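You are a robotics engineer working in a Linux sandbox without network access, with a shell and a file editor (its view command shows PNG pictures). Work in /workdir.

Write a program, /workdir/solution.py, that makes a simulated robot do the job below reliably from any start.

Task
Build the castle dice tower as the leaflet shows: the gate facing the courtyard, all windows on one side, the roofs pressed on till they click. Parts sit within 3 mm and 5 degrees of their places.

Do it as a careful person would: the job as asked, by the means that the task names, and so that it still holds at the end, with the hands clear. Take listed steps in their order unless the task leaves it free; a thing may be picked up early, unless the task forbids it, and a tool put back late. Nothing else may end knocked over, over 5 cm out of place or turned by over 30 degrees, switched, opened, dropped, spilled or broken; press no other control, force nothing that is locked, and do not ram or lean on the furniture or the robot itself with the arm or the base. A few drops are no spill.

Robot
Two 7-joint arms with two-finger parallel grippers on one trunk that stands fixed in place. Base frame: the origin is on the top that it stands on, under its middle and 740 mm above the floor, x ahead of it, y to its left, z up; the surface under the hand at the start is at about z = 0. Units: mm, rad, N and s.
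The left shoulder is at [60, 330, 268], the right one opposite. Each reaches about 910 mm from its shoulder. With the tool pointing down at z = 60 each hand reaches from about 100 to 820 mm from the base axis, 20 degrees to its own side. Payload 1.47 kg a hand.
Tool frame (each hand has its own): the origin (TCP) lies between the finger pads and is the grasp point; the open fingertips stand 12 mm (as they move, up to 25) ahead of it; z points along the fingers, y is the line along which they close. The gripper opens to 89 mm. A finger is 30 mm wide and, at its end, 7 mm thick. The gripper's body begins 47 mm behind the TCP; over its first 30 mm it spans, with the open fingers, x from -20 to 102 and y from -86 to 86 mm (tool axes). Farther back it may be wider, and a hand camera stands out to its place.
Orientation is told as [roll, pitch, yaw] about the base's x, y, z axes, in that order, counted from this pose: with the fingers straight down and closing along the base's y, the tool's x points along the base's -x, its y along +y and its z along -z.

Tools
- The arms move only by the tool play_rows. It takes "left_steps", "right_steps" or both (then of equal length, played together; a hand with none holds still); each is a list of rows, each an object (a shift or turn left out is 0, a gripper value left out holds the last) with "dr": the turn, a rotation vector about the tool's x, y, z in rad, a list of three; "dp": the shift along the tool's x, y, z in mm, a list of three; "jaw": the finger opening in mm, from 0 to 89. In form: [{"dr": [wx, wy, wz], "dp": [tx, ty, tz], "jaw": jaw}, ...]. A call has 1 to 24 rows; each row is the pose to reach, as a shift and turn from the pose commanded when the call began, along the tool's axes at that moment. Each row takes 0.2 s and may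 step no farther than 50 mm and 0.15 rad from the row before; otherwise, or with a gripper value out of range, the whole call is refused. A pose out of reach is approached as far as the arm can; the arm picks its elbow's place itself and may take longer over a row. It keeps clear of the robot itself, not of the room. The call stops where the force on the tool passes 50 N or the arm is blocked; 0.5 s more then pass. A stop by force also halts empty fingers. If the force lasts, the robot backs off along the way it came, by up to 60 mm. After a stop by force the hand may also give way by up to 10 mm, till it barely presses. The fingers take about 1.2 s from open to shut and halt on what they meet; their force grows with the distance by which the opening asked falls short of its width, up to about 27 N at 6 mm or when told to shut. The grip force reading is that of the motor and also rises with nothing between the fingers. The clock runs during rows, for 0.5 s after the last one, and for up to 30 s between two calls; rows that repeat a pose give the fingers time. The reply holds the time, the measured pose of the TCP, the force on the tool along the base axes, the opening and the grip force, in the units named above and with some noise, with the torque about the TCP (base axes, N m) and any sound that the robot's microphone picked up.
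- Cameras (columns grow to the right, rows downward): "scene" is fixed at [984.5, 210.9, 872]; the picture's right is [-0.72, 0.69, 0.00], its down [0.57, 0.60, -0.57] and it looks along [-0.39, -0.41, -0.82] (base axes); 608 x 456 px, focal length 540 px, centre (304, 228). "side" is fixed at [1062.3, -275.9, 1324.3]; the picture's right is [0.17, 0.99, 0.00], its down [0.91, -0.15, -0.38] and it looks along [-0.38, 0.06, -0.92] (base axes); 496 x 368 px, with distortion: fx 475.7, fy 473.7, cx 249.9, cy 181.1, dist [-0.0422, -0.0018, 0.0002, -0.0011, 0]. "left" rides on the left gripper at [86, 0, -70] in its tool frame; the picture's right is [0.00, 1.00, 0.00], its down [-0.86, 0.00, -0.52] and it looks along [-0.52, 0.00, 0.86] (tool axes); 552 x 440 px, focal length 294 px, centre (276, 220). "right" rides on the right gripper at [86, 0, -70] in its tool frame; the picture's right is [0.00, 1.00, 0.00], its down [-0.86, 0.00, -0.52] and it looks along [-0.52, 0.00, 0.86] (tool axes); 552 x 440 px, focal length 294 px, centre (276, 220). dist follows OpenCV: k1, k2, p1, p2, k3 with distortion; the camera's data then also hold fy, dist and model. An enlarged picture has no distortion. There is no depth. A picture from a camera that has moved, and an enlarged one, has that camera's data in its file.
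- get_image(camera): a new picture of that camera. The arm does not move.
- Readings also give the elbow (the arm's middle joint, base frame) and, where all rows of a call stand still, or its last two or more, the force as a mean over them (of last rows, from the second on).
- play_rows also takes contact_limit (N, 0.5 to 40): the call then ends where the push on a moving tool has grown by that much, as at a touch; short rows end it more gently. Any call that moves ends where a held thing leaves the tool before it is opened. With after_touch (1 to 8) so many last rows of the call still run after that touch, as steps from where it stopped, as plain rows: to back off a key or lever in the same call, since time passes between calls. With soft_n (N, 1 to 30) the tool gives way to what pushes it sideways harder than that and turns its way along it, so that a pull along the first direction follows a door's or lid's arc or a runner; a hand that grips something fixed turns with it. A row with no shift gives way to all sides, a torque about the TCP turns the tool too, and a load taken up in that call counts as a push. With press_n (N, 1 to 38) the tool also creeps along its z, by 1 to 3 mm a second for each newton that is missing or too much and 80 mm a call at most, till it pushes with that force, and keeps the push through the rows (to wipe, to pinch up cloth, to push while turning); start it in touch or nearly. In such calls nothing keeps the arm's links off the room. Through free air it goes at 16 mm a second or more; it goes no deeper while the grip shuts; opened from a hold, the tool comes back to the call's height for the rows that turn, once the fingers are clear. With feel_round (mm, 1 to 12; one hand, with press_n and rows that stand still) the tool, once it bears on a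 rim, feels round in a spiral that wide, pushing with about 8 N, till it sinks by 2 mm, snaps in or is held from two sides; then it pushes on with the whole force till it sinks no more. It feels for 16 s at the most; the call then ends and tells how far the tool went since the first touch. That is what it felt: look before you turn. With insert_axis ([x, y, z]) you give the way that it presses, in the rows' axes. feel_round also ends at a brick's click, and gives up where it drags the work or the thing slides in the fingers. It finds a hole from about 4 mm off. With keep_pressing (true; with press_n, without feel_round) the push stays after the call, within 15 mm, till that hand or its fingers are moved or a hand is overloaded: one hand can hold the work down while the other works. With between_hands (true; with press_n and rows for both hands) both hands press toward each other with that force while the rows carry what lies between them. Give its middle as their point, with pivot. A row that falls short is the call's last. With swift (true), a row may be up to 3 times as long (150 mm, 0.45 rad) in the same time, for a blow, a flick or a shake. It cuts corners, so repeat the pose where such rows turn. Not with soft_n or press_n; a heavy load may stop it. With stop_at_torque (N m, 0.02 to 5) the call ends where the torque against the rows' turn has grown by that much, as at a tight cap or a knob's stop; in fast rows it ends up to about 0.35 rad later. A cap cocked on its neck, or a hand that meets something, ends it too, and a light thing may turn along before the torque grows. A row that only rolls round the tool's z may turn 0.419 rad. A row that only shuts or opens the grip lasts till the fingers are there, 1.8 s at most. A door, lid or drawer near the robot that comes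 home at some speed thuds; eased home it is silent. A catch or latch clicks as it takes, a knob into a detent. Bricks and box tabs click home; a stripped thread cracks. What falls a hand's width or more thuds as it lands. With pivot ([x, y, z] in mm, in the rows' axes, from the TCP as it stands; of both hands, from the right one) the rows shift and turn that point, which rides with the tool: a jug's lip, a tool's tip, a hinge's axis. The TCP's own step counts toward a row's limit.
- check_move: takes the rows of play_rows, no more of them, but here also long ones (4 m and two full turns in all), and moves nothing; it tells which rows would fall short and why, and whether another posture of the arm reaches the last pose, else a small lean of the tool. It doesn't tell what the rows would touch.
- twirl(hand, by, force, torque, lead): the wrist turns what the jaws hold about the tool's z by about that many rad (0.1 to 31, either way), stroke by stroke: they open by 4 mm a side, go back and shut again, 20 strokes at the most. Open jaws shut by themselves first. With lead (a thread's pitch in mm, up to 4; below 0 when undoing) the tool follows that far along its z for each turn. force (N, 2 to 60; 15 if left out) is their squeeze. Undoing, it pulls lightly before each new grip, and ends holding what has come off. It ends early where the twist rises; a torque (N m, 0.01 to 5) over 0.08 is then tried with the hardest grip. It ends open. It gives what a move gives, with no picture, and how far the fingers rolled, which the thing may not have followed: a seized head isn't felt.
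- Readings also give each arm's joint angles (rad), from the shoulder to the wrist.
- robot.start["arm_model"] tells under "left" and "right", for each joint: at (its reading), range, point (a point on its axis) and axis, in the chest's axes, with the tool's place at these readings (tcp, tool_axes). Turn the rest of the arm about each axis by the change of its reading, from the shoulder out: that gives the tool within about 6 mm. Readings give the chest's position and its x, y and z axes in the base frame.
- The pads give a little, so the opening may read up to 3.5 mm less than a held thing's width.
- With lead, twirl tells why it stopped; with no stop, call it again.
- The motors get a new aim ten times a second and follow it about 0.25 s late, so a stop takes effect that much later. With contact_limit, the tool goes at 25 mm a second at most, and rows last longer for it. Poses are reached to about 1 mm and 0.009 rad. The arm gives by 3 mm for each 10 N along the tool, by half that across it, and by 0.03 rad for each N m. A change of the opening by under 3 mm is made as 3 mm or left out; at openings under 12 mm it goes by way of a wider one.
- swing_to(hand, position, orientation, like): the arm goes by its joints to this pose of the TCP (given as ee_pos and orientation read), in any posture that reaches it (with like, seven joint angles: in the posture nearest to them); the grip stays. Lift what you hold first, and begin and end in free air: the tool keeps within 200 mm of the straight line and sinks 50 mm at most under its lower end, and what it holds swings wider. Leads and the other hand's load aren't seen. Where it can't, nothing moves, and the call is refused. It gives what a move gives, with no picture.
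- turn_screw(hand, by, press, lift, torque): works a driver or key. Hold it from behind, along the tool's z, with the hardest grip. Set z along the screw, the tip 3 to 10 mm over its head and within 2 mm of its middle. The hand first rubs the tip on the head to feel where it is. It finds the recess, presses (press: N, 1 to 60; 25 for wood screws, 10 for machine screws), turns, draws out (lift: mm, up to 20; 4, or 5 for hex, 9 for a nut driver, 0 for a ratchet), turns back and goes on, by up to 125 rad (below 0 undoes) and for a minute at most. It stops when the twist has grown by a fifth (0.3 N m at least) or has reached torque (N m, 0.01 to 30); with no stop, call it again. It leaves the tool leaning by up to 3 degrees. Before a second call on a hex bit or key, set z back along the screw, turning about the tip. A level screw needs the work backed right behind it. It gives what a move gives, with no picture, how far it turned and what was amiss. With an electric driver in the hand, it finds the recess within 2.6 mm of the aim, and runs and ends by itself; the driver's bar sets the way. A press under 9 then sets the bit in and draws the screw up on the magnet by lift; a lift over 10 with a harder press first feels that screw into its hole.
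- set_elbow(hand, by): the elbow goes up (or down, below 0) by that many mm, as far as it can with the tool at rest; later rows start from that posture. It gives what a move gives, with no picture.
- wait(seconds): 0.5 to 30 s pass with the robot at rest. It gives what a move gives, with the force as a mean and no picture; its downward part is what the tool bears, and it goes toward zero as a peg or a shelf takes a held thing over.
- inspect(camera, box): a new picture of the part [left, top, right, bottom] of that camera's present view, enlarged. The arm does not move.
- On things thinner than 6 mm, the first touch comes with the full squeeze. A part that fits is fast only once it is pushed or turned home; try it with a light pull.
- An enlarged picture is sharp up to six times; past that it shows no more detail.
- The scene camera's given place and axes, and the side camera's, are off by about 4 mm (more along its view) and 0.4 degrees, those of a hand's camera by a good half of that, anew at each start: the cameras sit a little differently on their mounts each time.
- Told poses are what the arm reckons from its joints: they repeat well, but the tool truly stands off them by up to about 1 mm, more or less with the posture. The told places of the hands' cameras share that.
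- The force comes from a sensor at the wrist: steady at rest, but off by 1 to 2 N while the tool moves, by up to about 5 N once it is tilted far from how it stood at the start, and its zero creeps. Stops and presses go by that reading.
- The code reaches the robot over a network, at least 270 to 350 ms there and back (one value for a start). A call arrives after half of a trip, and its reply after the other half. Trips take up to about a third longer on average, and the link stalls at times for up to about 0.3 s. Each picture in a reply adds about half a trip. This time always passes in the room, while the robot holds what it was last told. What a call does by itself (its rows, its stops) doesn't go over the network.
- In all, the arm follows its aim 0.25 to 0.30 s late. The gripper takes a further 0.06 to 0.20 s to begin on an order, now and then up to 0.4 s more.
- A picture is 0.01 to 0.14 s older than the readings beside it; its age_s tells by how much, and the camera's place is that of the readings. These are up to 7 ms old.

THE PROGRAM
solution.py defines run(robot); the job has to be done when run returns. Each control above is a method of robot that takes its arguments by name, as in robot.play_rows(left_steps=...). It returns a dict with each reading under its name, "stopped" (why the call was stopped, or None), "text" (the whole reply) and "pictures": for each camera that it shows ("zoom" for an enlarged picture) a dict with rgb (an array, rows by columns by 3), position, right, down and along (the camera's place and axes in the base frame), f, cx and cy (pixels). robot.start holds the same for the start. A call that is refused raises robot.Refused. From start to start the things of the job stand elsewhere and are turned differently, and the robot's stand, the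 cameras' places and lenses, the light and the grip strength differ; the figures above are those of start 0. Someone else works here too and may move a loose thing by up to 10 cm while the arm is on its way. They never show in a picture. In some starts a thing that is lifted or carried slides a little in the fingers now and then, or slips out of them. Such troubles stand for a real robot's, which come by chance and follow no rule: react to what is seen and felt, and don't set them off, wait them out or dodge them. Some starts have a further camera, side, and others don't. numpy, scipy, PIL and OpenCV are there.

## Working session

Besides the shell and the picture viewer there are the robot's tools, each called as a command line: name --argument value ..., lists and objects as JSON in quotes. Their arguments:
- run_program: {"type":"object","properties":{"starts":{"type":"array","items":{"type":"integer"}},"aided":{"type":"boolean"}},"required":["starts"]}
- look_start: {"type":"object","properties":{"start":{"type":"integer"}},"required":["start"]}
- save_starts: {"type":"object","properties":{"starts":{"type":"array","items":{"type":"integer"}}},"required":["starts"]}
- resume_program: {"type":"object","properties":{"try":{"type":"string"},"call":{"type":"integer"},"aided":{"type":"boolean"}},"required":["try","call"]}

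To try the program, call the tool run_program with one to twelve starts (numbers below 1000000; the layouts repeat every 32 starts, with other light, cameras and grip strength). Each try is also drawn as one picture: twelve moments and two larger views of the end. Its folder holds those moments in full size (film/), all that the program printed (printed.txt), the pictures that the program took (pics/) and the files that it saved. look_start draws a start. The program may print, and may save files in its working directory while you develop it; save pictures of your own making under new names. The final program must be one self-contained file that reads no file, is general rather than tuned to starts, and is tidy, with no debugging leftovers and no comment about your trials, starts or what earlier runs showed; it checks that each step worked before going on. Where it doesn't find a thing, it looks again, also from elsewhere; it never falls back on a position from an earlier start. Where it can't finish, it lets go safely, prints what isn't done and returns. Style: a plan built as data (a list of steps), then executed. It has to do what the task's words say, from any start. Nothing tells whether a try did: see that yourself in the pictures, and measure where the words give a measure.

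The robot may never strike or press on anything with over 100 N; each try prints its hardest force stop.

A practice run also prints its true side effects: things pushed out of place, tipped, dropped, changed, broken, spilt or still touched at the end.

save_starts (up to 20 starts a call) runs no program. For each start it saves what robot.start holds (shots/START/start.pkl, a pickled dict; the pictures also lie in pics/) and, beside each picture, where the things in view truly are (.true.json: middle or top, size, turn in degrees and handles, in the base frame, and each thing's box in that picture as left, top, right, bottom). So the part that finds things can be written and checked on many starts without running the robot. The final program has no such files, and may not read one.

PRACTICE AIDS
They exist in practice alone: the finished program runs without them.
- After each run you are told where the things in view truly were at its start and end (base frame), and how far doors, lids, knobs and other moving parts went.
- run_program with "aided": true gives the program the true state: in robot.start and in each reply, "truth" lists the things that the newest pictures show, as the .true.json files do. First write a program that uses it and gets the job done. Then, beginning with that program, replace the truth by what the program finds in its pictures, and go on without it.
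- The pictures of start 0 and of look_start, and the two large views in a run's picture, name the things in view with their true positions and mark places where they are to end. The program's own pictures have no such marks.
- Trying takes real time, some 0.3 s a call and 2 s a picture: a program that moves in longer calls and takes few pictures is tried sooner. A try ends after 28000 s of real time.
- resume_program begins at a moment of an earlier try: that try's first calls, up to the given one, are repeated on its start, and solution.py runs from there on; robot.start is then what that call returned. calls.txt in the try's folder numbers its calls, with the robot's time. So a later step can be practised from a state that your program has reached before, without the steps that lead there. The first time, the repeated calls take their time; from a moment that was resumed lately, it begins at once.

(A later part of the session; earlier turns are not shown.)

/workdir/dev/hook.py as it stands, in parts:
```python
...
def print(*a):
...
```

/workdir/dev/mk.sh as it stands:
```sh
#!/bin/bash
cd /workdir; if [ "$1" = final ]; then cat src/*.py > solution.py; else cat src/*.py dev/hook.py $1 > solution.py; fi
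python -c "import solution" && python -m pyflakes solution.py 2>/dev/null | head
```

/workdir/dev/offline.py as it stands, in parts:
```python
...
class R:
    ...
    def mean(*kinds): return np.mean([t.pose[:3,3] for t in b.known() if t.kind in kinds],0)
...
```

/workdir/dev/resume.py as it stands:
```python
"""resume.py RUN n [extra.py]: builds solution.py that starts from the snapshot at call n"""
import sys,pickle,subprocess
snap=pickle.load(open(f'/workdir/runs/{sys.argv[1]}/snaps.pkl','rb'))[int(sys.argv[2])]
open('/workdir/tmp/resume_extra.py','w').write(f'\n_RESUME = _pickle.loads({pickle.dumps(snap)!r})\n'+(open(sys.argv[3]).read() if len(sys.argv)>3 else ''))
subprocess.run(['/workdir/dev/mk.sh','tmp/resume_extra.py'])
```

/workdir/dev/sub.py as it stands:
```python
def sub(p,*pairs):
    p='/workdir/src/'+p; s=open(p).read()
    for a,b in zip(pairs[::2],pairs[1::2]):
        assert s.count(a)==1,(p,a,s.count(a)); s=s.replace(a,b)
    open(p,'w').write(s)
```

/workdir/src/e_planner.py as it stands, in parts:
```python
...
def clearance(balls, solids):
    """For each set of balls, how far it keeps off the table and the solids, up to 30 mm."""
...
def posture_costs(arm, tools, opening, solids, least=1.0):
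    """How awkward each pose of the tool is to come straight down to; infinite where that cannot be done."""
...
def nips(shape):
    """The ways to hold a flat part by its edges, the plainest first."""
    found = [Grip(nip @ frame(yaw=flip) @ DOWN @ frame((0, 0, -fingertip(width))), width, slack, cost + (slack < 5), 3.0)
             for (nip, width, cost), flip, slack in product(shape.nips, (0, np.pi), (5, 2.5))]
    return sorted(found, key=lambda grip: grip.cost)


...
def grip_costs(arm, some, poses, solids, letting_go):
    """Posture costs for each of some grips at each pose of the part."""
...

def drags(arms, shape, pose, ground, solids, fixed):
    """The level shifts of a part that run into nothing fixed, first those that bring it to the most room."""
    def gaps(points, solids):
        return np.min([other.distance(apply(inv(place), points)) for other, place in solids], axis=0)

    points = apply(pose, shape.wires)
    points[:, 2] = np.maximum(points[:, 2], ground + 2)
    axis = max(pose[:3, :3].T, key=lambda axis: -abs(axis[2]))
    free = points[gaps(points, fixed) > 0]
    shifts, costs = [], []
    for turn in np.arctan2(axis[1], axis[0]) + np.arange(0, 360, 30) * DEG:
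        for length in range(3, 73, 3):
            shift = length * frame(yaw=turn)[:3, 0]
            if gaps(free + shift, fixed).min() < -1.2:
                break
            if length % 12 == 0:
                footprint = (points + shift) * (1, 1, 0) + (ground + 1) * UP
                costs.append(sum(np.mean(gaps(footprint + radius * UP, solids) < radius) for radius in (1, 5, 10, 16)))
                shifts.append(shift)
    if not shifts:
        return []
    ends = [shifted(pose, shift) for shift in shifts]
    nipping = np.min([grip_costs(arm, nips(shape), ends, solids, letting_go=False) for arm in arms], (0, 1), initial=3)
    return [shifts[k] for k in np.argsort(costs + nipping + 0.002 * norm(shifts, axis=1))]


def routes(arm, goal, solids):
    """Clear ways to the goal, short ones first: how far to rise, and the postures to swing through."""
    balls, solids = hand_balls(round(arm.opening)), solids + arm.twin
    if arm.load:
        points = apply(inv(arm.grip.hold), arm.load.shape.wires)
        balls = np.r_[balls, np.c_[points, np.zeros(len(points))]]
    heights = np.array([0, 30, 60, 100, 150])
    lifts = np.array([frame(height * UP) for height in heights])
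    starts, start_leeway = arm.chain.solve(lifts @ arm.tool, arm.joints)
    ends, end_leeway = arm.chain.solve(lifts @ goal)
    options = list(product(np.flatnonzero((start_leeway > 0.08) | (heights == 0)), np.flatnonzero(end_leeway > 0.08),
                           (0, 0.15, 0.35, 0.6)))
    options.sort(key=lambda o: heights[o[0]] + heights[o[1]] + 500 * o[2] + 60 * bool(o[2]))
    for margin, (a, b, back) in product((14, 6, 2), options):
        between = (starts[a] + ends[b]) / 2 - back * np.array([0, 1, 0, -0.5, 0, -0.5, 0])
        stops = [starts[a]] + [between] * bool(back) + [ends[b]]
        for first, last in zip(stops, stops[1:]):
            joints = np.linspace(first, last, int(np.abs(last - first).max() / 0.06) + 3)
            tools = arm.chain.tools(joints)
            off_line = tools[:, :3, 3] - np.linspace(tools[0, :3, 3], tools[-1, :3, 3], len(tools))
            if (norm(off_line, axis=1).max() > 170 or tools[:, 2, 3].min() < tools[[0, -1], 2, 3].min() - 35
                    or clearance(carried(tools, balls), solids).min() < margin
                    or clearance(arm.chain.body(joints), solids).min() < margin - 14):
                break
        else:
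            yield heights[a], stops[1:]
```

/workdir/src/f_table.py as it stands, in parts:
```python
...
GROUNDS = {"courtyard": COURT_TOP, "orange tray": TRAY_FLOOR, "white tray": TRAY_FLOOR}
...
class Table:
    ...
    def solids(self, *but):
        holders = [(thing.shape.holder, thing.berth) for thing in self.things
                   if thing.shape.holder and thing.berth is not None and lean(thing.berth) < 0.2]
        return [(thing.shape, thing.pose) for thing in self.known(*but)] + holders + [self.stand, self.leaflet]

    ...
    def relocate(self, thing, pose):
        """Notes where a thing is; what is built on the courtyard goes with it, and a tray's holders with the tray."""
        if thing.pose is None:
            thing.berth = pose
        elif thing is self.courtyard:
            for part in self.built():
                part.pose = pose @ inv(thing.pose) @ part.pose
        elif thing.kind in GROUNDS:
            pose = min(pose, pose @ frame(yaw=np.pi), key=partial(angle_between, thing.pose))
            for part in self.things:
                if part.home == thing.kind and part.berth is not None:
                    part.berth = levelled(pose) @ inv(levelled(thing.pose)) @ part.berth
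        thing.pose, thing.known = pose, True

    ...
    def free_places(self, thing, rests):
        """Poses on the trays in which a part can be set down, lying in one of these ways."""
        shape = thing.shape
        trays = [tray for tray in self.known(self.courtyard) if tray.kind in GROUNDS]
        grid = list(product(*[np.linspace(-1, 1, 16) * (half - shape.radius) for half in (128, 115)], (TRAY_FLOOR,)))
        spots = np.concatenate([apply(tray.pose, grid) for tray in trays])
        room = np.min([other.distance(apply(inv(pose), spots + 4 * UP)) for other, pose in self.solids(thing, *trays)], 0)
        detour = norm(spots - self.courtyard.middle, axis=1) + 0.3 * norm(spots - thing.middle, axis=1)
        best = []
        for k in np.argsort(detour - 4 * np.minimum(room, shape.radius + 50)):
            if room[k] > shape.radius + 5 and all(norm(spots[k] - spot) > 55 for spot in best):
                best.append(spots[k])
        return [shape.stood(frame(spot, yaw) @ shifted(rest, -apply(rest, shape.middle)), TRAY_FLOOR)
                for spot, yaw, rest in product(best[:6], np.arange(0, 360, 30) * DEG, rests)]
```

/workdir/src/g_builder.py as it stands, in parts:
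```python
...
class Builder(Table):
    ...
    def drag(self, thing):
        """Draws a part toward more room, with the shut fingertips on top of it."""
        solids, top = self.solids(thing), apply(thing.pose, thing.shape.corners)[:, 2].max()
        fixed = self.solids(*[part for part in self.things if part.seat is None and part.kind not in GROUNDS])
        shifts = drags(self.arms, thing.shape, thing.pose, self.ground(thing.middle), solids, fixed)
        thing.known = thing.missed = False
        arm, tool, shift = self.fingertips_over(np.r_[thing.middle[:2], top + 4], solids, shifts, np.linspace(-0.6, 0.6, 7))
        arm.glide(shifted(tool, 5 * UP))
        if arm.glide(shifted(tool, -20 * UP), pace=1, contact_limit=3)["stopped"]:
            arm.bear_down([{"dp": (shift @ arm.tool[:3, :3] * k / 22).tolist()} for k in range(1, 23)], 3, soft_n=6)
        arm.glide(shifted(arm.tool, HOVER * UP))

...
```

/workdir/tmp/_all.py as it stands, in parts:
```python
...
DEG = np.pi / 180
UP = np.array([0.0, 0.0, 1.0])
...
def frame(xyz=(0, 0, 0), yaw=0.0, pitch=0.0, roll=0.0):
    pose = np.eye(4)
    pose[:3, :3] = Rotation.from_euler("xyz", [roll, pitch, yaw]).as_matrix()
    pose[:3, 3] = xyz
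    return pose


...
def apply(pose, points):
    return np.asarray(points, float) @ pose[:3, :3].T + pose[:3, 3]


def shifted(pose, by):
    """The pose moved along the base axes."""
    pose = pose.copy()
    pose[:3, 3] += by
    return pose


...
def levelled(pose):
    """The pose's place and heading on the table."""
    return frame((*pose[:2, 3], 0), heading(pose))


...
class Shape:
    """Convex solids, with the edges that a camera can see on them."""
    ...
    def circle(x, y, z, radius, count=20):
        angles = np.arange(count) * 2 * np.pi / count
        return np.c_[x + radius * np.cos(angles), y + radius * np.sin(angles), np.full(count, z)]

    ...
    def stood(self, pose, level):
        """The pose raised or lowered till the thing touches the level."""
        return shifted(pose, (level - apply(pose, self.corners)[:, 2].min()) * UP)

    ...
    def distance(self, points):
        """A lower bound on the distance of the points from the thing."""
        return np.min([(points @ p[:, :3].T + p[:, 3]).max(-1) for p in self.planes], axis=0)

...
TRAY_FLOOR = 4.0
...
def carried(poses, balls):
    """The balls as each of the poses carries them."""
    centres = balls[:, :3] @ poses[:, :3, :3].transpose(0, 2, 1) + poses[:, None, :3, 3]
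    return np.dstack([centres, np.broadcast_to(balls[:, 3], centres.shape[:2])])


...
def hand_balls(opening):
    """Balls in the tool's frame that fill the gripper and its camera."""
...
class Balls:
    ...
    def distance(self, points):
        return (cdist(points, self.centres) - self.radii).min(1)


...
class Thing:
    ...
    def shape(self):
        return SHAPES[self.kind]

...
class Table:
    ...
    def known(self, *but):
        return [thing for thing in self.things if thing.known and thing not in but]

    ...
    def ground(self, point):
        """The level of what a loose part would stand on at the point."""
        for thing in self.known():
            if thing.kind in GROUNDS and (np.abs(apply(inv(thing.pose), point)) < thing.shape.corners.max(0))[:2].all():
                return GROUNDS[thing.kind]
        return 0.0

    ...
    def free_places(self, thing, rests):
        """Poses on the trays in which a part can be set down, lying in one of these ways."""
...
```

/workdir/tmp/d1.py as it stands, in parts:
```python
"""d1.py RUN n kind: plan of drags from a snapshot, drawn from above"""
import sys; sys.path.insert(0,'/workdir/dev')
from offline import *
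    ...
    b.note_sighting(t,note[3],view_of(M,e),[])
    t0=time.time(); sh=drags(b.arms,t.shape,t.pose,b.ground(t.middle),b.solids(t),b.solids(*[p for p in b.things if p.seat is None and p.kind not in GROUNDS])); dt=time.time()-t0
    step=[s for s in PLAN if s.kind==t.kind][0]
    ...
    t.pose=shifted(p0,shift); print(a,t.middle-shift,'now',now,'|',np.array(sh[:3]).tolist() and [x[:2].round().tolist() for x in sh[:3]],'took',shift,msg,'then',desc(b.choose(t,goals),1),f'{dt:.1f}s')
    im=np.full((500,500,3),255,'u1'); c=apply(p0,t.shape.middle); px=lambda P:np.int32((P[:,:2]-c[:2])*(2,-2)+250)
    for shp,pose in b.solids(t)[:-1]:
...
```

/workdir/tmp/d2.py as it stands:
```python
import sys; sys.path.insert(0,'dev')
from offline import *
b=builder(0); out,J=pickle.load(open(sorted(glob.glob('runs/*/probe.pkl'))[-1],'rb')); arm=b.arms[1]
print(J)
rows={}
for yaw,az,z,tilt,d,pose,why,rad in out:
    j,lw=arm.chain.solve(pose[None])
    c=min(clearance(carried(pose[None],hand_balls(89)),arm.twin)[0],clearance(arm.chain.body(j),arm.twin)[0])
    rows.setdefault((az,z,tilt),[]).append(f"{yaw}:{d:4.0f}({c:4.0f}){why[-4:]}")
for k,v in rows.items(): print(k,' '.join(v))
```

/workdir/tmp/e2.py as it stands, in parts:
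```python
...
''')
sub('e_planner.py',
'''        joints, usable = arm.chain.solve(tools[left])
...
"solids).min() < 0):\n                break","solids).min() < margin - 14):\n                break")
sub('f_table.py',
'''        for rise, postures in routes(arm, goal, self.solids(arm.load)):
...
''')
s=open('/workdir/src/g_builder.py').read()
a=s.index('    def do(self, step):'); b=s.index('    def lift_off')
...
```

View /workdir/tmp/a.png

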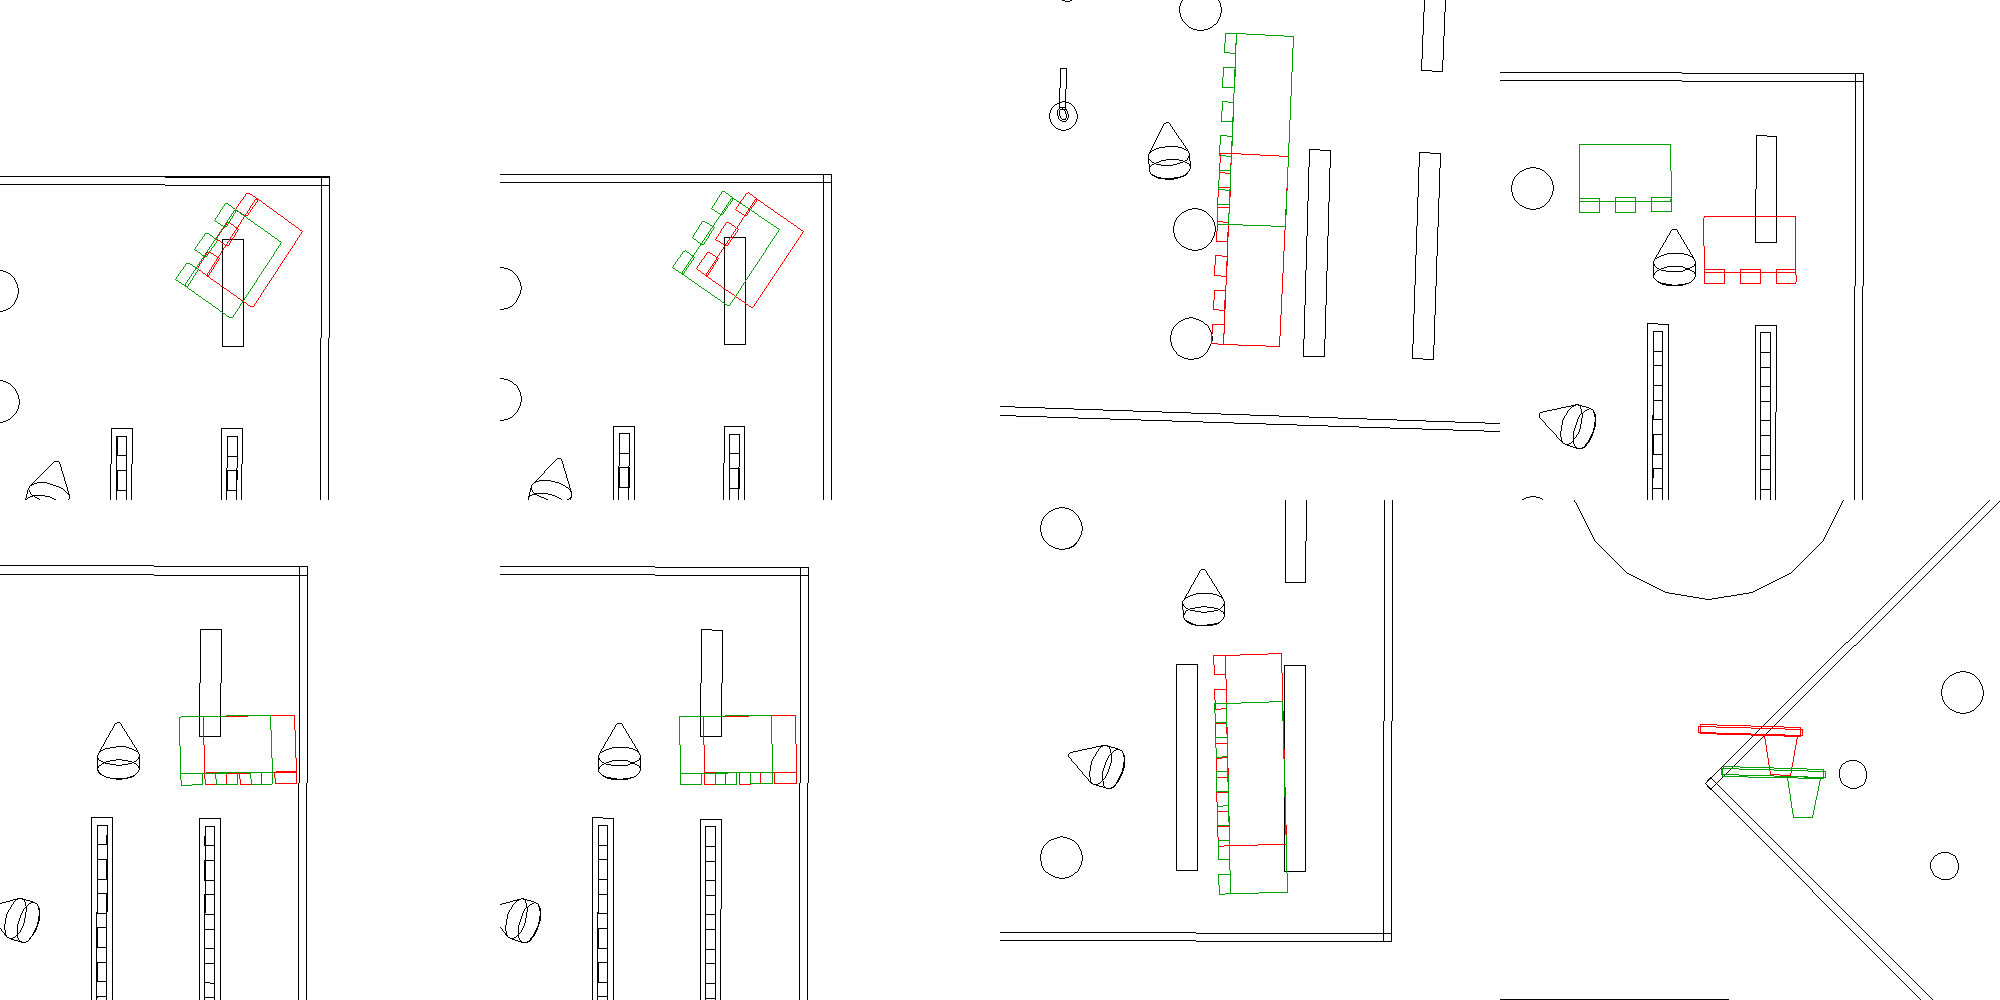

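```bash
cd /workdir && cat > tmp/e.py <<'E'
import sys; sys.path.insert(0,'/workdir/dev')
from sub import sub
sub('e_planner.py','''    axis = max(pose[:3, :3].T, key=lambda axis: -abs(axis[2]))
''','','''    for turn in np.arctan2(axis[1], axis[0]) + np.arange(0, 360, 30) * DEG:
        for length in range(3, 73, 3):
            shift = length * frame(yaw=turn)[:3, 0]
''','''    for direction in Shape.circle(0, 0, 0, 1, 80):
        for length in range(3, 76, 3):
            shift = length * direction
''','length % 12 == 0','length % 15 == 0')
sub('f_table.py','''        if thing.pose is None:
            thing.berth = pose
        elif''','''        tray = thing.kind in GROUNDS and thing is not self.courtyard
        pose = levelled(pose) if tray else pose
        if thing.pose is None:
            thing.berth = pose
        elif''','''        elif thing.kind in GROUNDS:
''','''        elif tray:
''','levelled(pose) @ inv(levelled(thing.pose)) @ part.berth','pose @ inv(thing.pose) @ part.berth')
E
python tmp/e.py; python - <<'E'
s=open('/workdir/tmp/d1.py').read()
s=s.replace("    note=","    for t in b.things:\n        if 'tray' in t.kind: t.pose=levelled(t.pose)\n    note=")
s=s.replace("    im=np.full","""    if 'long' in kind:
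        for g in nips(t.shape)[:8]:
            tool=t.pose@g.hold
            if tool[2,2]<0: print(g.cost,tool[:3,3],[round(clearance(carried(tool[None],hand_balls(g.opening)),[so])[0],1) for so in b.solids(t)],[posture_costs(a,tool[None],g.opening,b.solids(t)) for a in b.arms])
    im=np.full""")
open('/workdir/tmp/d1.py','w').write(s)
E
OMP_NUM_THREADS=1 python tmp/d1.py 025_start2:43:short 025_start2:44:short 025_start3:45:long 025_start36:40:short 025_start36:46:short 025_start36:49:short 025_start36:92:long 025_start51:51:yellow 2>&1 | tail -20 | cut -c1-330
```

```text
0.0 [482.49  77.7   30.93] [np.float64(7.3), np.float64(7.3), np.float64(7.3), np.float64(7.3), np.float64(7.3), np.float64(7.3), np.float64(3.8), np.float64(7.3), np.float64(7.3), np.float64(2.6), np.float64(7.3), np.float64(-3.9), np.float64(7.3), np.float64(7.3), np.float64(7.3), np.float64(7.3), np.float64(7.3), np.float64(7
0.0 [479.26   2.27  31.14] [np.float64(7.5), np.float64(7.5), np.float64(7.5), np.float64(7.5), np.float64(7.5), np.float64(7.5), np.float64(4.0), np.float64(7.5), np.float64(7.5), np.float64(7.5), np.float64(7.5), np.float64(7.5), np.float64(2.9), np.float64(7.5), np.float64(7.5), np.float64(7.5), np.float64(7.5), np.float64(7.
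0.0 [479.26   2.27  31.14] [np.float64(7.5), np.float64(7.5), np.float64(7.5), np.float64(7.5), np.float64(7.5), np.float64(7.5), np.float64(4.0), np.float64(7.5), np.float64(7.5), np.float64(7.5), np.float64(7.5), np.float64(7.5), np.float64(2.9), np.float64(7.5), np.float64(7.5), np.float64(7.5), np.float64(7.5), np.float64(7.
1.0 [482.49  77.7   30.93] [np.float64(6.8), np.float64(6.8), np.float64(6.8), np.float64(6.8), np.float64(6.8), np.float64(6.8), np.float64(3.3), np.float64(6.8), np.float64(6.8), np.float64(2.0), np.float64(6.8), np.float64(-2.6), np.float64(6.8), np.float64(6.8), np.float64(6.8), np.float64(6.8), np.float64(6.8), np.float64(6
1.0 [482.49  77.7   30.93] [np.float64(6.8), np.float64(6.8), np.float64(6.8), np.float64(6.8), np.float64(6.8), np.float64(6.8), np.float64(3.3), np.float64(6.8), np.float64(6.8), np.float64(2.0), np.float64(6.8), np.float64(-2.6), np.float64(6.8), np.float64(6.8), np.float64(6.8), np.float64(6.8), np.float64(6.8), np.float64(6
1.0 [479.26   2.27  31.14] [np.float64(7.0), np.float64(7.0), np.float64(7.0), np.float64(7.0), np.float64(7.0), np.float64(7.0), np.float64(3.5), np.float64(7.0), np.float64(7.0), np.float64(7.0), np.float64(7.0), np.float64(7.0), np.float64(2.3), np.float64(7.0), np.float64(7.0), np.float64(7.0), np.float64(7.0), np.float64(7.
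1.0 [479.26   2.27  31.14] [np.float64(7.0), np.float64(7.0), np.float64(7.0), np.float64(7.0), np.float64(7.0), np.float64(7.0), np.float64(3.5), np.float64(7.0), np.float64(7.0), np.float64(7.0), np.float64(7.0), np.float64(7.0), np.float64(2.3), np.float64(7.0), np.float64(7.0), np.float64(7.0), np.float64(7.0), np.float64(7.
025_start36:40:short [640.99 139.04  12.32] now NONE | [[-49.0, 35.0], [-61.0, 44.0], [-51.0, 31.0]] took [-48.54  35.27   0.  ] left tilt 0 then l c0.4 t19>90+r c0.3 t0>0 2.0s
025_start36:46:short [668.96 135.79  11.93] now l c2.7 t13>0 | [[-15.0, 0.0], [-15.0, 1.0], [-15.0, -1.0]] took [-15.   0.   0.] left tilt 0 then l c0.5 t13>90+r c0.3 t0>0 1.8s
025_start36:49:short [668.48 136.04  10.91] now l c2.7 t11>0 | [[-15.0, -4.0], [-14.0, 5.0], [-15.0, 4.0]] took [-14.59  -3.5    0.  ] left tilt 0 then l c0.5 t11>90+r c0.3 t0>0 1.4s
025_start36:92:long [626.43  59.16   6.44] now NONE | [[1.0, 15.0], [1.0, -15.0], [-2.0, -30.0]] took [ 1.18 14.95  0.  ] left tilt 0 then NONE 0.8s
0.0 [626.76 111.86  30.81] [np.float64(7.4), np.float64(7.4), np.float64(7.4), np.float64(7.4), np.float64(7.4), np.float64(7.4), np.float64(3.9), np.float64(7.4), np.float64(7.4), np.float64(-3.9), np.float64(7.4), np.float64(7.4), np.float64(7.4), np.float64(7.4), np.float64(7.4), np.float64(7.4), np.float64(7.4), np.float64(-
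0.0 [626.76 111.86  30.81] [np.float64(7.4), np.float64(7.4), np.float64(7.4), np.float64(7.4), np.float64(7.4), np.float64(7.4), np.float64(3.9), np.float64(7.4), np.float64(7.4), np.float64(-3.9), np.float64(7.4), np.float64(7.4), np.float64(7.4), np.float64(7.4), np.float64(7.4), np.float64(7.4), np.float64(7.4), np.float64(-
0.0 [628.47  36.38  30.81] [np.float64(7.4), np.float64(7.4), np.float64(7.4), np.float64(7.4), np.float64(7.4), np.float64(7.4), np.float64(3.9), np.float64(7.4), np.float64(7.4), np.float64(7.4), np.float64(7.4), np.float64(7.4), np.float64(7.4), np.float64(7.4), np.float64(7.4), np.float64(7.4), np.float64(7.4), np.float64(-1
0.0 [628.47  36.38  30.81] [np.float64(7.4), np.float64(7.4), np.float64(7.4), np.float64(7.4), np.float64(7.4), np.float64(7.4), np.float64(3.9), np.float64(7.4), np.float64(7.4), np.float64(7.4), np.float64(7.4), np.float64(7.4), np.float64(7.4), np.float64(7.4), np.float64(7.4), np.float64(7.4), np.float64(7.4), np.float64(-1
1.0 [626.76 111.86  30.81] [np.float64(6.9), np.float64(6.9), np.float64(6.9), np.float64(6.9), np.float64(6.9), np.float64(6.9), np.float64(3.4), np.float64(6.9), np.float64(6.9), np.float64(-4.2), np.float64(6.9), np.float64(6.9), np.float64(6.9), np.float64(6.9), np.float64(6.9), np.float64(6.9), np.float64(6.9), np.float64(0
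1.0 [626.76 111.86  30.81] [np.float64(6.9), np.float64(6.9), np.float64(6.9), np.float64(6.9), np.float64(6.9), np.float64(6.9), np.float64(3.4), np.float64(6.9), np.float64(6.9), np.float64(-4.2), np.float64(6.9), np.float64(6.9), np.float64(6.9), np.float64(6.9), np.float64(6.9), np.float64(6.9), np.float64(6.9), np.float64(0
1.0 [628.47  36.38  30.81] [np.float64(6.9), np.float64(6.9), np.float64(6.9), np.float64(6.9), np.float64(6.9), np.float64(6.9), np.float64(3.4), np.float64(6.9), np.float64(6.9), np.float64(6.9), np.float64(6.9), np.float64(6.9), np.float64(6.9), np.float64(6.9), np.float64(6.9), np.float64(6.9), np.float64(6.9), np.float64(1.
1.0 [628.47  36.38  30.81] [np.float64(6.9), np.float64(6.9), np.float64(6.9), np.float64(6.9), np.float64(6.9), np.float64(6.9), np.float64(3.4), np.float64(6.9), np.float64(6.9), np.float64(6.9), np.float64(6.9), np.float64(6.9), np.float64(6.9), np.float64(6.9), np.float64(6.9), np.float64(6.9), np.float64(6.9), np.float64(1.
025_start51:51:yellow [ 80.57 184.77   7.25] now NONE | [[36.0, 26.0], [57.0, 49.0], [49.0, 35.0]] took [36.41 26.45  0.  ] right tilt 34 then NONE 1.0s
```

View /workdir/tmp/a.png

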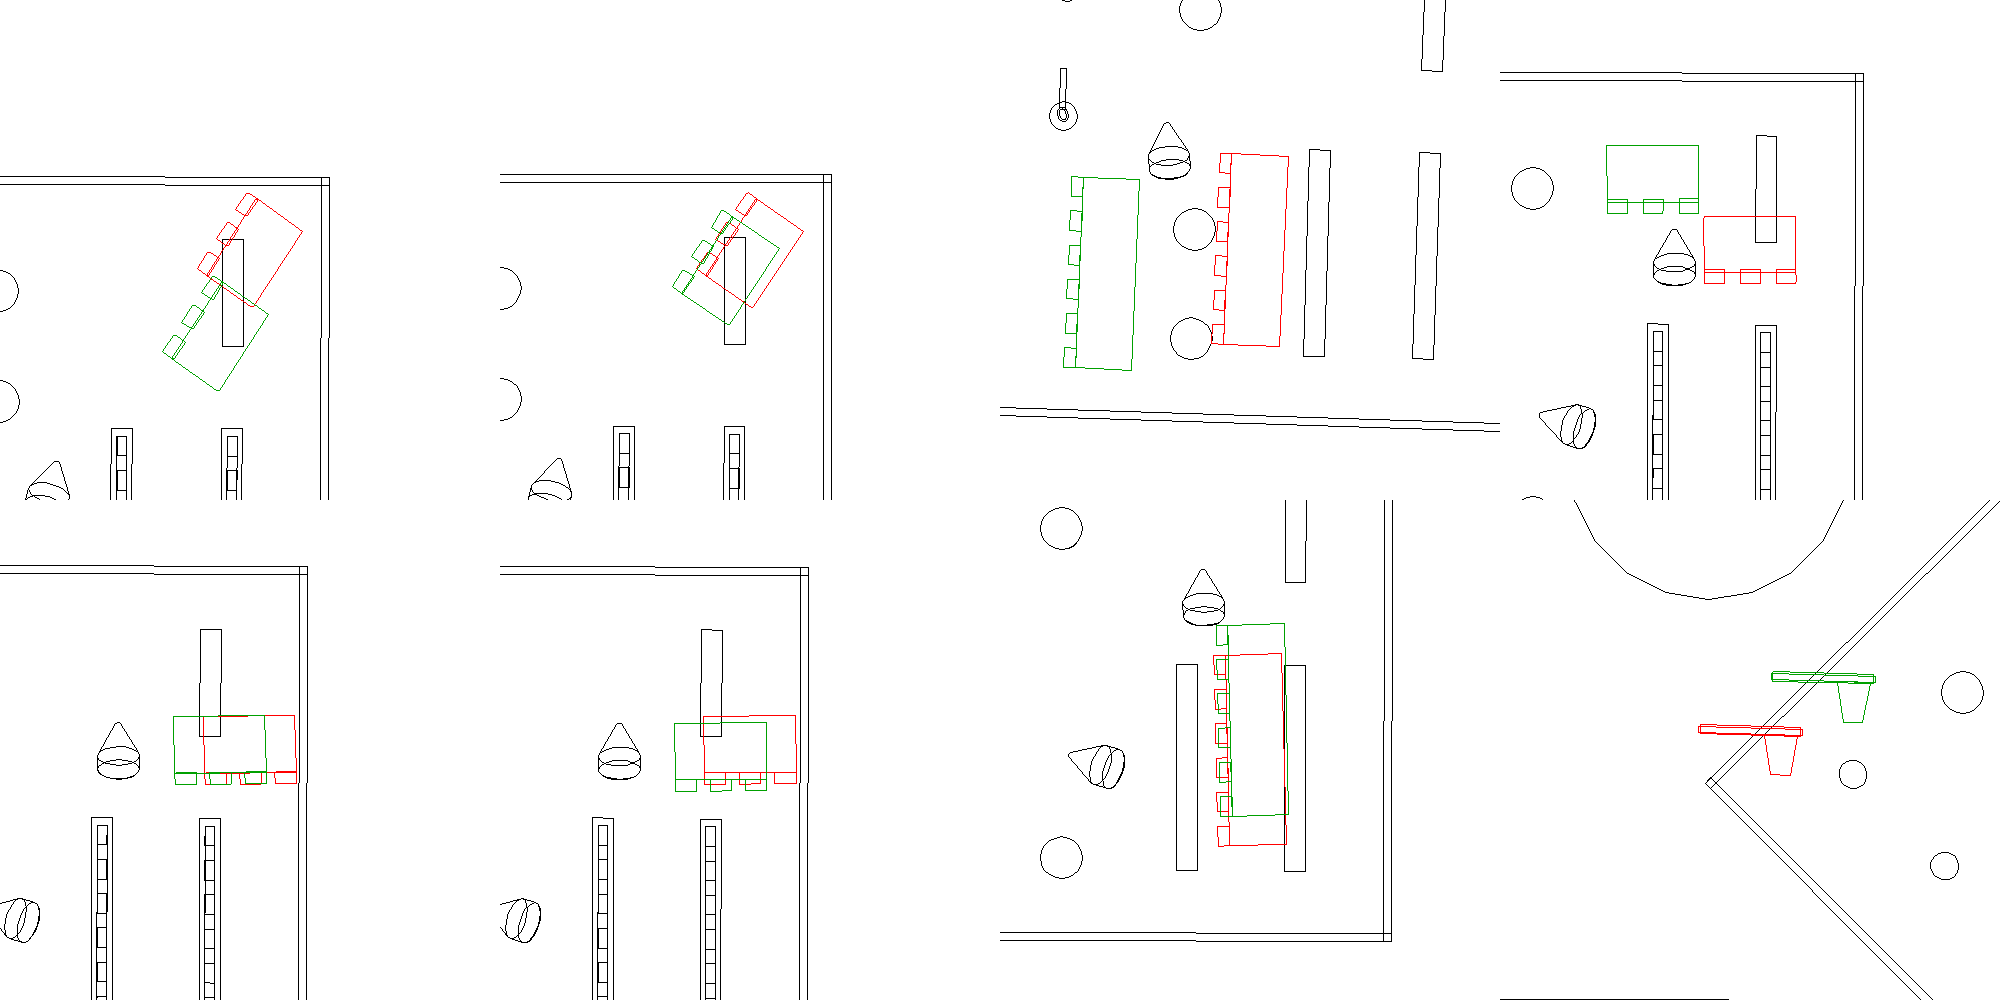

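```bash
cd /workdir && cat > tmp/e.py <<'E'
import sys; sys.path.insert(0,'/workdir/dev')
from sub import sub
s=open('/workdir/src/e_planner.py').read()
a=s.index('def drags'); b=s.index('def routes')
s=s[:a]+'''def drags(arms, shape, pose, ground, fixed, loose):
    """The level shifts of a part that run into nothing fixed, first those that bring it to the most room."""
    def gaps(points, solids):
        return np.array([other.distance(apply(inv(place), points)) for other, place in solids])

    points = apply(pose, shape.wires)
    points[:, 2] = np.maximum(points[:, 2], ground + 2)
    free = points[gaps(points, fixed).min(0) > 0]
    shifts, costs = [], []
    for direction in Shape.circle(0, 0, 0, 1, 80):
        shoved = False
        for length in range(3, 76, 3):
            hit = gaps(free + length * direction, fixed + loose).min(1) < -1.2
            shoved = shoved | hit
            if hit[:len(fixed)].any():
                break
            if length % 15 == 0:
                footprint = (points + length * direction) * (1, 1, 0) + (ground + 1) * UP
                crowding = sum(np.mean(gaps(footprint + r * UP, fixed + loose).min(0) < r) for r in (1, 5, 10, 16))
                shifts.append(length * direction)
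                costs.append(crowding + shoved.sum() + 0.002 * length)
    ends = np.reshape([shifted(pose, shift) for shift in shifts], (-1, 4, 4))
    for solids, weight in ((fixed, 1.0), (fixed + loose, 0.3)):
        nipping = [grip_costs(arm, nips(shape), ends, solids, letting_go=False) for arm in arms]
        costs = costs + weight * np.min(nipping, axis=(0, 1), initial=4)
    return [shifts[k] for k in np.argsort(costs)]


'''+s[b:]
open('/workdir/src/e_planner.py','w').write(s)
sub('g_builder.py','''        fixed = self.solids(*[part for part in self.things if part.seat is None and part.kind not in GROUNDS])
        shifts = drags(self.arms, thing.shape, thing.pose, self.ground(thing.middle), solids, fixed)
''','''        loose = [part for part in self.known(thing) if part.seat is None and part.kind not in GROUNDS]
        shifts = drags(self.arms, thing.shape, thing.pose, self.ground(thing.middle), self.solids(thing, *loose),
                       [(part.shape, part.pose) for part in loose])
''')
s=open('/workdir/tmp/d1.py').read()
s=s.replace("t0=time.time(); sh=drags(b.arms,t.shape,t.pose,b.ground(t.middle),b.solids(t),b.solids(*[p for p in b.things if p.seat is None and p.kind not in GROUNDS]))","lo=[p for p in b.known(t) if p.seat is None and p.kind not in GROUNDS]; t0=time.time(); sh=drags(b.arms,t.shape,t.pose,b.ground(t.middle),b.solids(t,*lo),[(p.shape,p.pose) for p in lo])").replace("if 'long' in kind:","if 0:")
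open('/workdir/tmp/d1.py','w').write(s)
E
python tmp/e.py; OMP_NUM_THREADS=1 python tmp/d1.py 025_start2:43:short 025_start2:44:short 025_start3:45:long 025_start36:40:short 025_start36:46:short 025_start36:49:short 025_start36:92:long 025_start51:51:yellow 2>&1 | tail -20 | cut -c1-330
```

```text
025_start2:43:short [658.3  189.94  14.01] now l c1.0 t17>90+r c0.3 t0>0 | [[-17.0, -42.0], [-15.0, -4.0], [-13.0, -7.0]] took [-17.22 -41.57   0.  ] left tilt 0 then l c0.6 t17>90+r c0.3 t0>0 2.3s
025_start2:44:short [657.11 188.74  12.08] now l c2.7 t12>0 | [[-12.0, -9.0], [-0.0, -75.0], [-11.0, -10.0]] took [-12.14  -8.82   0.  ] left tilt 0 then l c0.4 t12>90+r c0.3 t0>0 1.5s
025_start3:45:long [554.81  51.65   6.66] now NONE | [[12.0, 74.0], [14.0, 58.0], [9.0, 59.0]] took [11.73 74.08  0.  ] left tilt 0 then NONE 8.6s
025_start36:40:short [640.99 139.04  12.32] now NONE | [[14.0, -5.0], [15.0, -4.0], [13.0, -7.0]] took [14.27 -4.64  0.  ] left tilt 0 then l c0.6 t19>90+r c0.3 t0>0 3.8s
025_start36:46:short [668.96 135.79  11.93] now l c2.7 t13>0 | [[-15.0, 0.0], [-15.0, 1.0], [-15.0, -1.0]] took [-15.   0.   0.] left tilt 0 then l c0.5 t13>90+r c0.3 t0>0 3.2s
025_start36:49:short [668.48 136.04  10.91] now l c2.7 t11>0 | [[-15.0, -4.0], [-14.0, 5.0], [-15.0, 4.0]] took [-14.59  -3.5    0.  ] left tilt 0 then l c0.5 t11>90+r c0.3 t0>0 2.7s
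025_start36:92:long [626.43  59.16   6.44] now NONE | [[0.0, 75.0], [-6.0, 75.0], [-9.0, 29.0]] took [ 0. 75.  0.] left tilt 0 then NONE 1.2s
025_start51:51:yellow [ 80.57 184.77   7.25] now NONE | [[36.0, 26.0], [57.0, 49.0], [49.0, 35.0]] took [36.41 26.45  0.  ] right tilt 34 then NONE 1.6s
```

View /workdir/tmp/a.png

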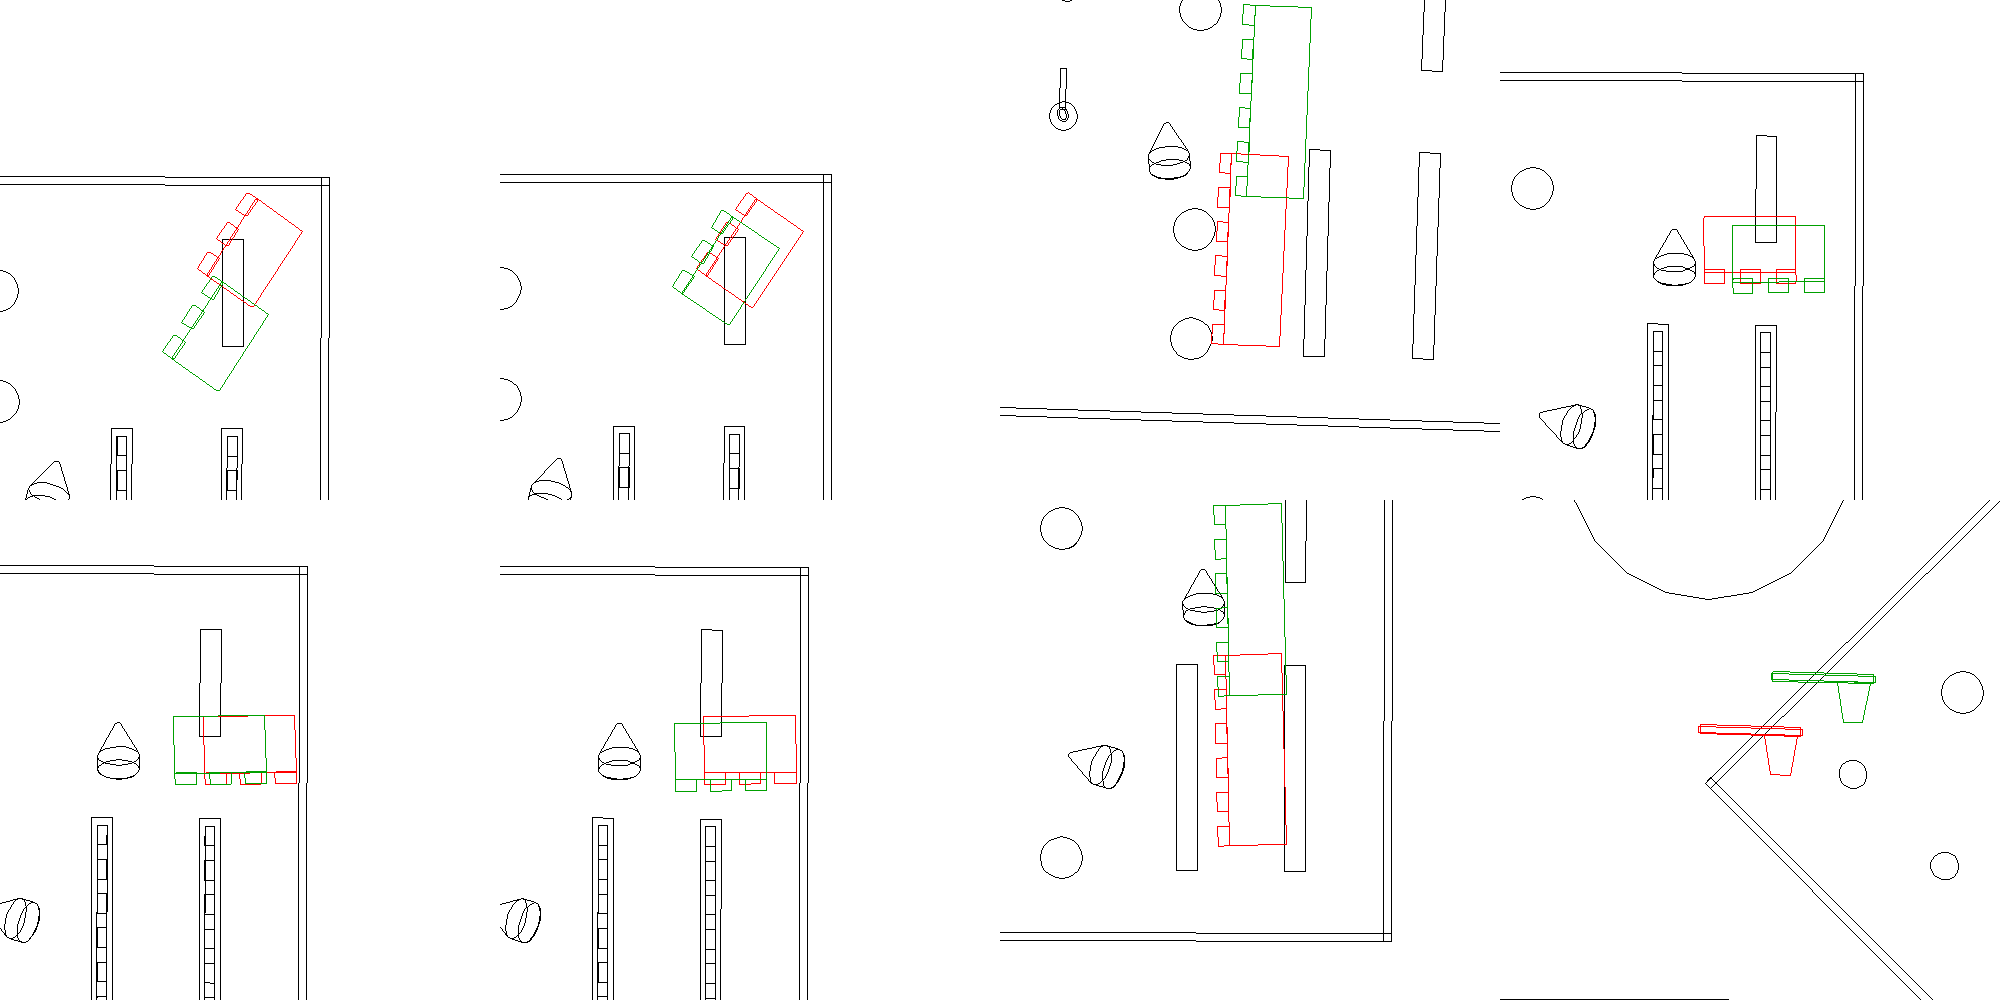

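```bash
cd /workdir && sed -e 's/if 0:/if 1:/' tmp/d1.py | python -c "
import sys,re
s=sys.stdin.read()
a=s.index('        for g in nips'); b=s.index('    im=np.full')
s=s[:a]+'''        so=b.solids(t)
        for g in nips(t.shape):
            tool=t.pose@g.hold
            if tool[2,2]<0: print(round(g.cost,1),tool[:3,3],round(float(clearance(carried(tool[None],hand_balls(g.opening)),so)[0]),1),[posture_costs(a,tool[None],g.opening,so) for a in b.arms])
        print(len(goals),len(b.free_places(t,t.shape.steady)))
'''+s[b:]
open('tmp/d2.py','w').write(s)"; OMP_NUM_THREADS=1 python tmp/d2.py 025_start3:45:long | cut -c1-200
```

```text
025_start3:45:long [554.81  51.65   6.66] now NONE | [[12.0, 74.0], [14.0, 58.0], [9.0, 59.0]] took [11.73 74.08  0.  ] left tilt 0 then NONE 8.6s
0.0 [568.3  163.51  30.93] -1.5 [array([inf]), array([inf])]
0.0 [568.3  163.51  30.93] -1.5 [array([inf]), array([inf])]
0.0 [565.07  88.08  31.14] -2.2 [array([inf]), array([inf])]
0.0 [565.07  88.08  31.14] -2.2 [array([inf]), array([inf])]
1.0 [568.3  163.51  30.93] 0.4 [array([inf]), array([inf])]
1.0 [568.3  163.51  30.93] 0.4 [array([inf]), array([inf])]
1.0 [565.07  88.08  31.14] -2.7 [array([inf]), array([inf])]
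1.0 [565.07  88.08  31.14] -2.7 [array([inf]), array([inf])]
2.0 [566.69 125.79  31.04] 3.9 [array([0.11]), array([0.39])]
2.0 [566.69 125.79  31.04] 3.9 [array([0.11]), array([0.56])]
2.3 [566.15 113.22  31.07] -2.1 [array([inf]), array([inf])]
2.3 [566.15 113.22  31.07] -2.1 [array([inf]), array([inf])]
2.3 [567.23 138.36  31.  ] 3.5 [array([0.16]), array([0.65])]
2.3 [567.23 138.36  31.  ] 3.5 [array([0.16]), array([0.83])]
2.5 [565.61 100.65  31.11] -2.2 [array([inf]), array([inf])]
2.5 [565.61 100.65  31.11] -2.2 [array([inf]), array([inf])]
2.5 [567.76 150.93  30.97] -0.4 [array([inf]), array([inf])]
2.5 [567.76 150.93  30.97] -0.4 [array([inf]), array([inf])]
3.0 [566.69 125.79  31.04] 3.4 [array([0.16]), array([0.44])]
3.0 [566.69 125.79  31.04] 3.4 [array([0.16]), array([0.61])]
3.3 [566.15 113.22  31.07] -2.7 [array([inf]), array([inf])]
3.3 [566.15 113.22  31.07] -2.7 [array([inf]), array([inf])]
3.3 [567.23 138.36  31.  ] 2.9 [array([0.21]), array([0.7])]
3.3 [567.23 138.36  31.  ] 2.9 [array([0.21]), array([0.88])]
3.5 [565.61 100.65  31.11] -2.7 [array([inf]), array([inf])]
3.5 [565.61 100.65  31.11] -2.7 [array([inf]), array([inf])]
3.5 [567.76 150.93  30.97] 1.8 [array([0.32]), array([1.06])]
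3.5 [567.76 150.93  30.97] 1.8 [array([0.32]), array([1.24])]
2 0
```

```bash
cd /workdir && cat > tmp/e.py <<'E'
import sys; sys.path.insert(0,'/workdir/dev')
from sub import sub
sub('f_table.py','''        shape = thing.shape
        trays = [tray for tray in self.known(self.courtyard) if tray.kind in GROUNDS]
        grid = list(product(*[np.linspace(-1, 1, 16) * (half - shape.radius) for half in (128, 115)], (TRAY_FLOOR,)))
''','''        shape, least = thing.shape, min(thing.shape.radius, 30)
        trays = [tray for tray in self.known(self.courtyard) if tray.kind in GROUNDS]
        grid = list(product(*[np.linspace(-1, 1, 20) * (half - least) for half in (128, 115)], (TRAY_FLOOR,)))
''','room[k] > shape.radius + 5 and','room[k] > least and','''        return [shape.stood(frame(spot, yaw) @ shifted(rest, -apply(rest, shape.middle)), TRAY_FLOOR)
                for spot, yaw, rest in product(best[:6], np.arange(0, 360, 30) * DEG, rests)]
''','''        places = [shape.stood(frame(spot, yaw) @ shifted(rest, -apply(rest, shape.middle)), TRAY_FLOOR)
                  for spot, yaw, rest in product(best[:7], np.arange(0, 360, 30) * DEG, rests)]
        footprints = carried(np.reshape(places, (-1, 4, 4)), np.c_[shape.wires, np.full(len(shape.wires), 6)])
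        footprints[..., 2] = TRAY_FLOOR + 6
        return [place for place, gap in zip(places, clearance(footprints, self.solids(thing))) if gap > 0]
''')
E
python tmp/e.py; OMP_NUM_THREADS=1 python tmp/d2.py 025_start3:45:long 025_start36:92:long| grep -v array | cut -c1-200; (OMP_NUM_THREADS=1 python dev/offline.py 4 17 18 > tmp/o1.txt 2>&1 & OMP_NUM_THREADS=1 python dev/offline.py 24 29 31; wait; cat tmp/o1.txt)
```

```text
025_start3:45:long [554.81  51.65   6.66] now NONE | [[12.0, 74.0], [14.0, 58.0], [9.0, 59.0]] took [11.73 74.08  0.  ] left tilt 0 then r c2.8 t0>0 8.0s
2 22
025_start36:92:long [626.43  59.16   6.44] now NONE | [[0.0, 75.0], [-6.0, 75.0], [-9.0, 29.0]] took [ 0. 75.  0.] left tilt 0 then NONE 1.3s
2 28
24 short RELAY l c0.3 t0>0 / r c0.3 t0>0 (1s)
29 short RELAY l c0.3 t0>0 / r c0.3 t0>0 (1s)
31 roofL RELAY l c4.5 t14>4 / r c3.8 t34>82 (45s) | roof r c1.6 t8>8 (1s)
4 short RELAY l c0.3 t0>0 / r c0.3 t0>0 (1s)
17 short RELAY l c0.3 t0>0 / r c0.3 t0>0 (1s)
18 short RELAY l c0.3 t0>0 / r c0.3 t0>0 (1s)
```

```bash
cd /workdir && echo "PLAN[:] = [s for s in PLAN if s.kind in ('pillar', 'short rampart', 'long rampart')]" > tmp/xr.py && python dev/resume.py 025_start3 243 tmp/xr.py
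```

```text
(no output)
```

resume_program --try "025_start3" --call 243

```text
start 3: the program ran to its end; ended at 1116 s after 186 calls; force stops 0; side effects: none; picture: runs/026_start3/film.png
truly, at the start (base frame, mm): castle courtyard middle [520.0, -181.0, 7.0], turned -140.0 degrees; grey gatehouse middle [488.0, -425.0, 34.0], turned 88.0 degrees; beige storey middle [605.0, -549.0, 28.0], turned 88.0 degrees; purple storey middle [608.0, -429.0, 28.0], turned 88.0 degrees; battlement crown middle [485.0, -545.0, 24.0], turned 88.0 degrees; long rampart middle [644.0, 48.0, 21.0], turned 88.0 degrees; long rampart middle [589.0, 50.0, 21.0], turned 88.0 degrees; short rampart middle [647.0, 168.0, 21.0], turned 178.0 degrees; corner pillar middle [458.0, 3.0, 26.0], turned 88.0 degrees; red pennant middle [461.0, 129.0, 30.0], turned 88.0 degrees; corner pillar middle [459.0, 58.0, 26.0], turned 88.0 degrees; yellow pennant middle [463.0, 194.0, 30.0], turned 88.0 degrees; blue turret roof middle [526.0, 6.0, 17.0], turned 88.0 degrees; blue turret roof middle [527.0, 61.0, 17.0], turned 88.0 degrees; blue turret roof middle [514.0, 103.0, 11.0], turned 93.0 degrees; blue turret roof middle [531.0, 171.0, 17.0], turned 88.0 degrees
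truly, at the end (base frame, mm): castle courtyard middle [520.0, -181.0, 7.0], turned -140.0 degrees; grey gatehouse middle [488.0, -425.0, 34.0], turned 88.0 degrees; beige storey middle [605.0, -549.0, 28.0], turned 88.0 degrees; purple storey middle [608.0, -429.0, 28.0], turned 88.0 degrees; battlement crown middle [485.0, -545.0, 24.0], turned 88.0 degrees; long rampart middle [529.0, -221.0, 25.0], turned 40.0 degrees; long rampart middle [558.0, 52.0, 7.0], turned 88.0 degrees; short rampart middle [458.0, -233.0, 25.0], turned -140.0 degrees; corner pillar middle [481.0, -261.0, 30.0], turned 40.0 degrees; red pennant middle [463.0, 131.0, 29.0], turned 89.0 degrees; corner pillar middle [434.0, -206.0, 30.0], turned -50.0 degrees; yellow pennant middle [465.0, 196.0, 29.0], turned 89.0 degrees; blue turret roof middle [528.0, 8.0, 17.0], turned 89.0 degrees; blue turret roof middle [529.0, 63.0, 17.0], turned 89.0 degrees; blue turret roof middle [514.0, 105.0, 11.0], turned 118.0 degrees; blue turret roof middle [532.0, 173.0, 17.0], turned 89.0 degrees
fetch: no grip suited the long rampart where it lay
fetch: no grip suited the long rampart where it lay
fetch: no grip suited the long rampart where it lay
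fetch: no grip suited the long rampart where it lay
fetch: no grip suited the long rampart where it lay
fetch: no grip suited the long rampart where it lay
fetch: no grip suited the long rampart where it lay
fetch: no grip suited the long rampart where it lay
fetch: no grip suited the long rampart where it lay
fetch: no grip suited the long rampart where it lay
fetch: no grip suited the long rampart where it lay
fetch: no grip suited the long rampart where it lay
Not done: fetch long rampart
peak MB 247 cpu 174
```

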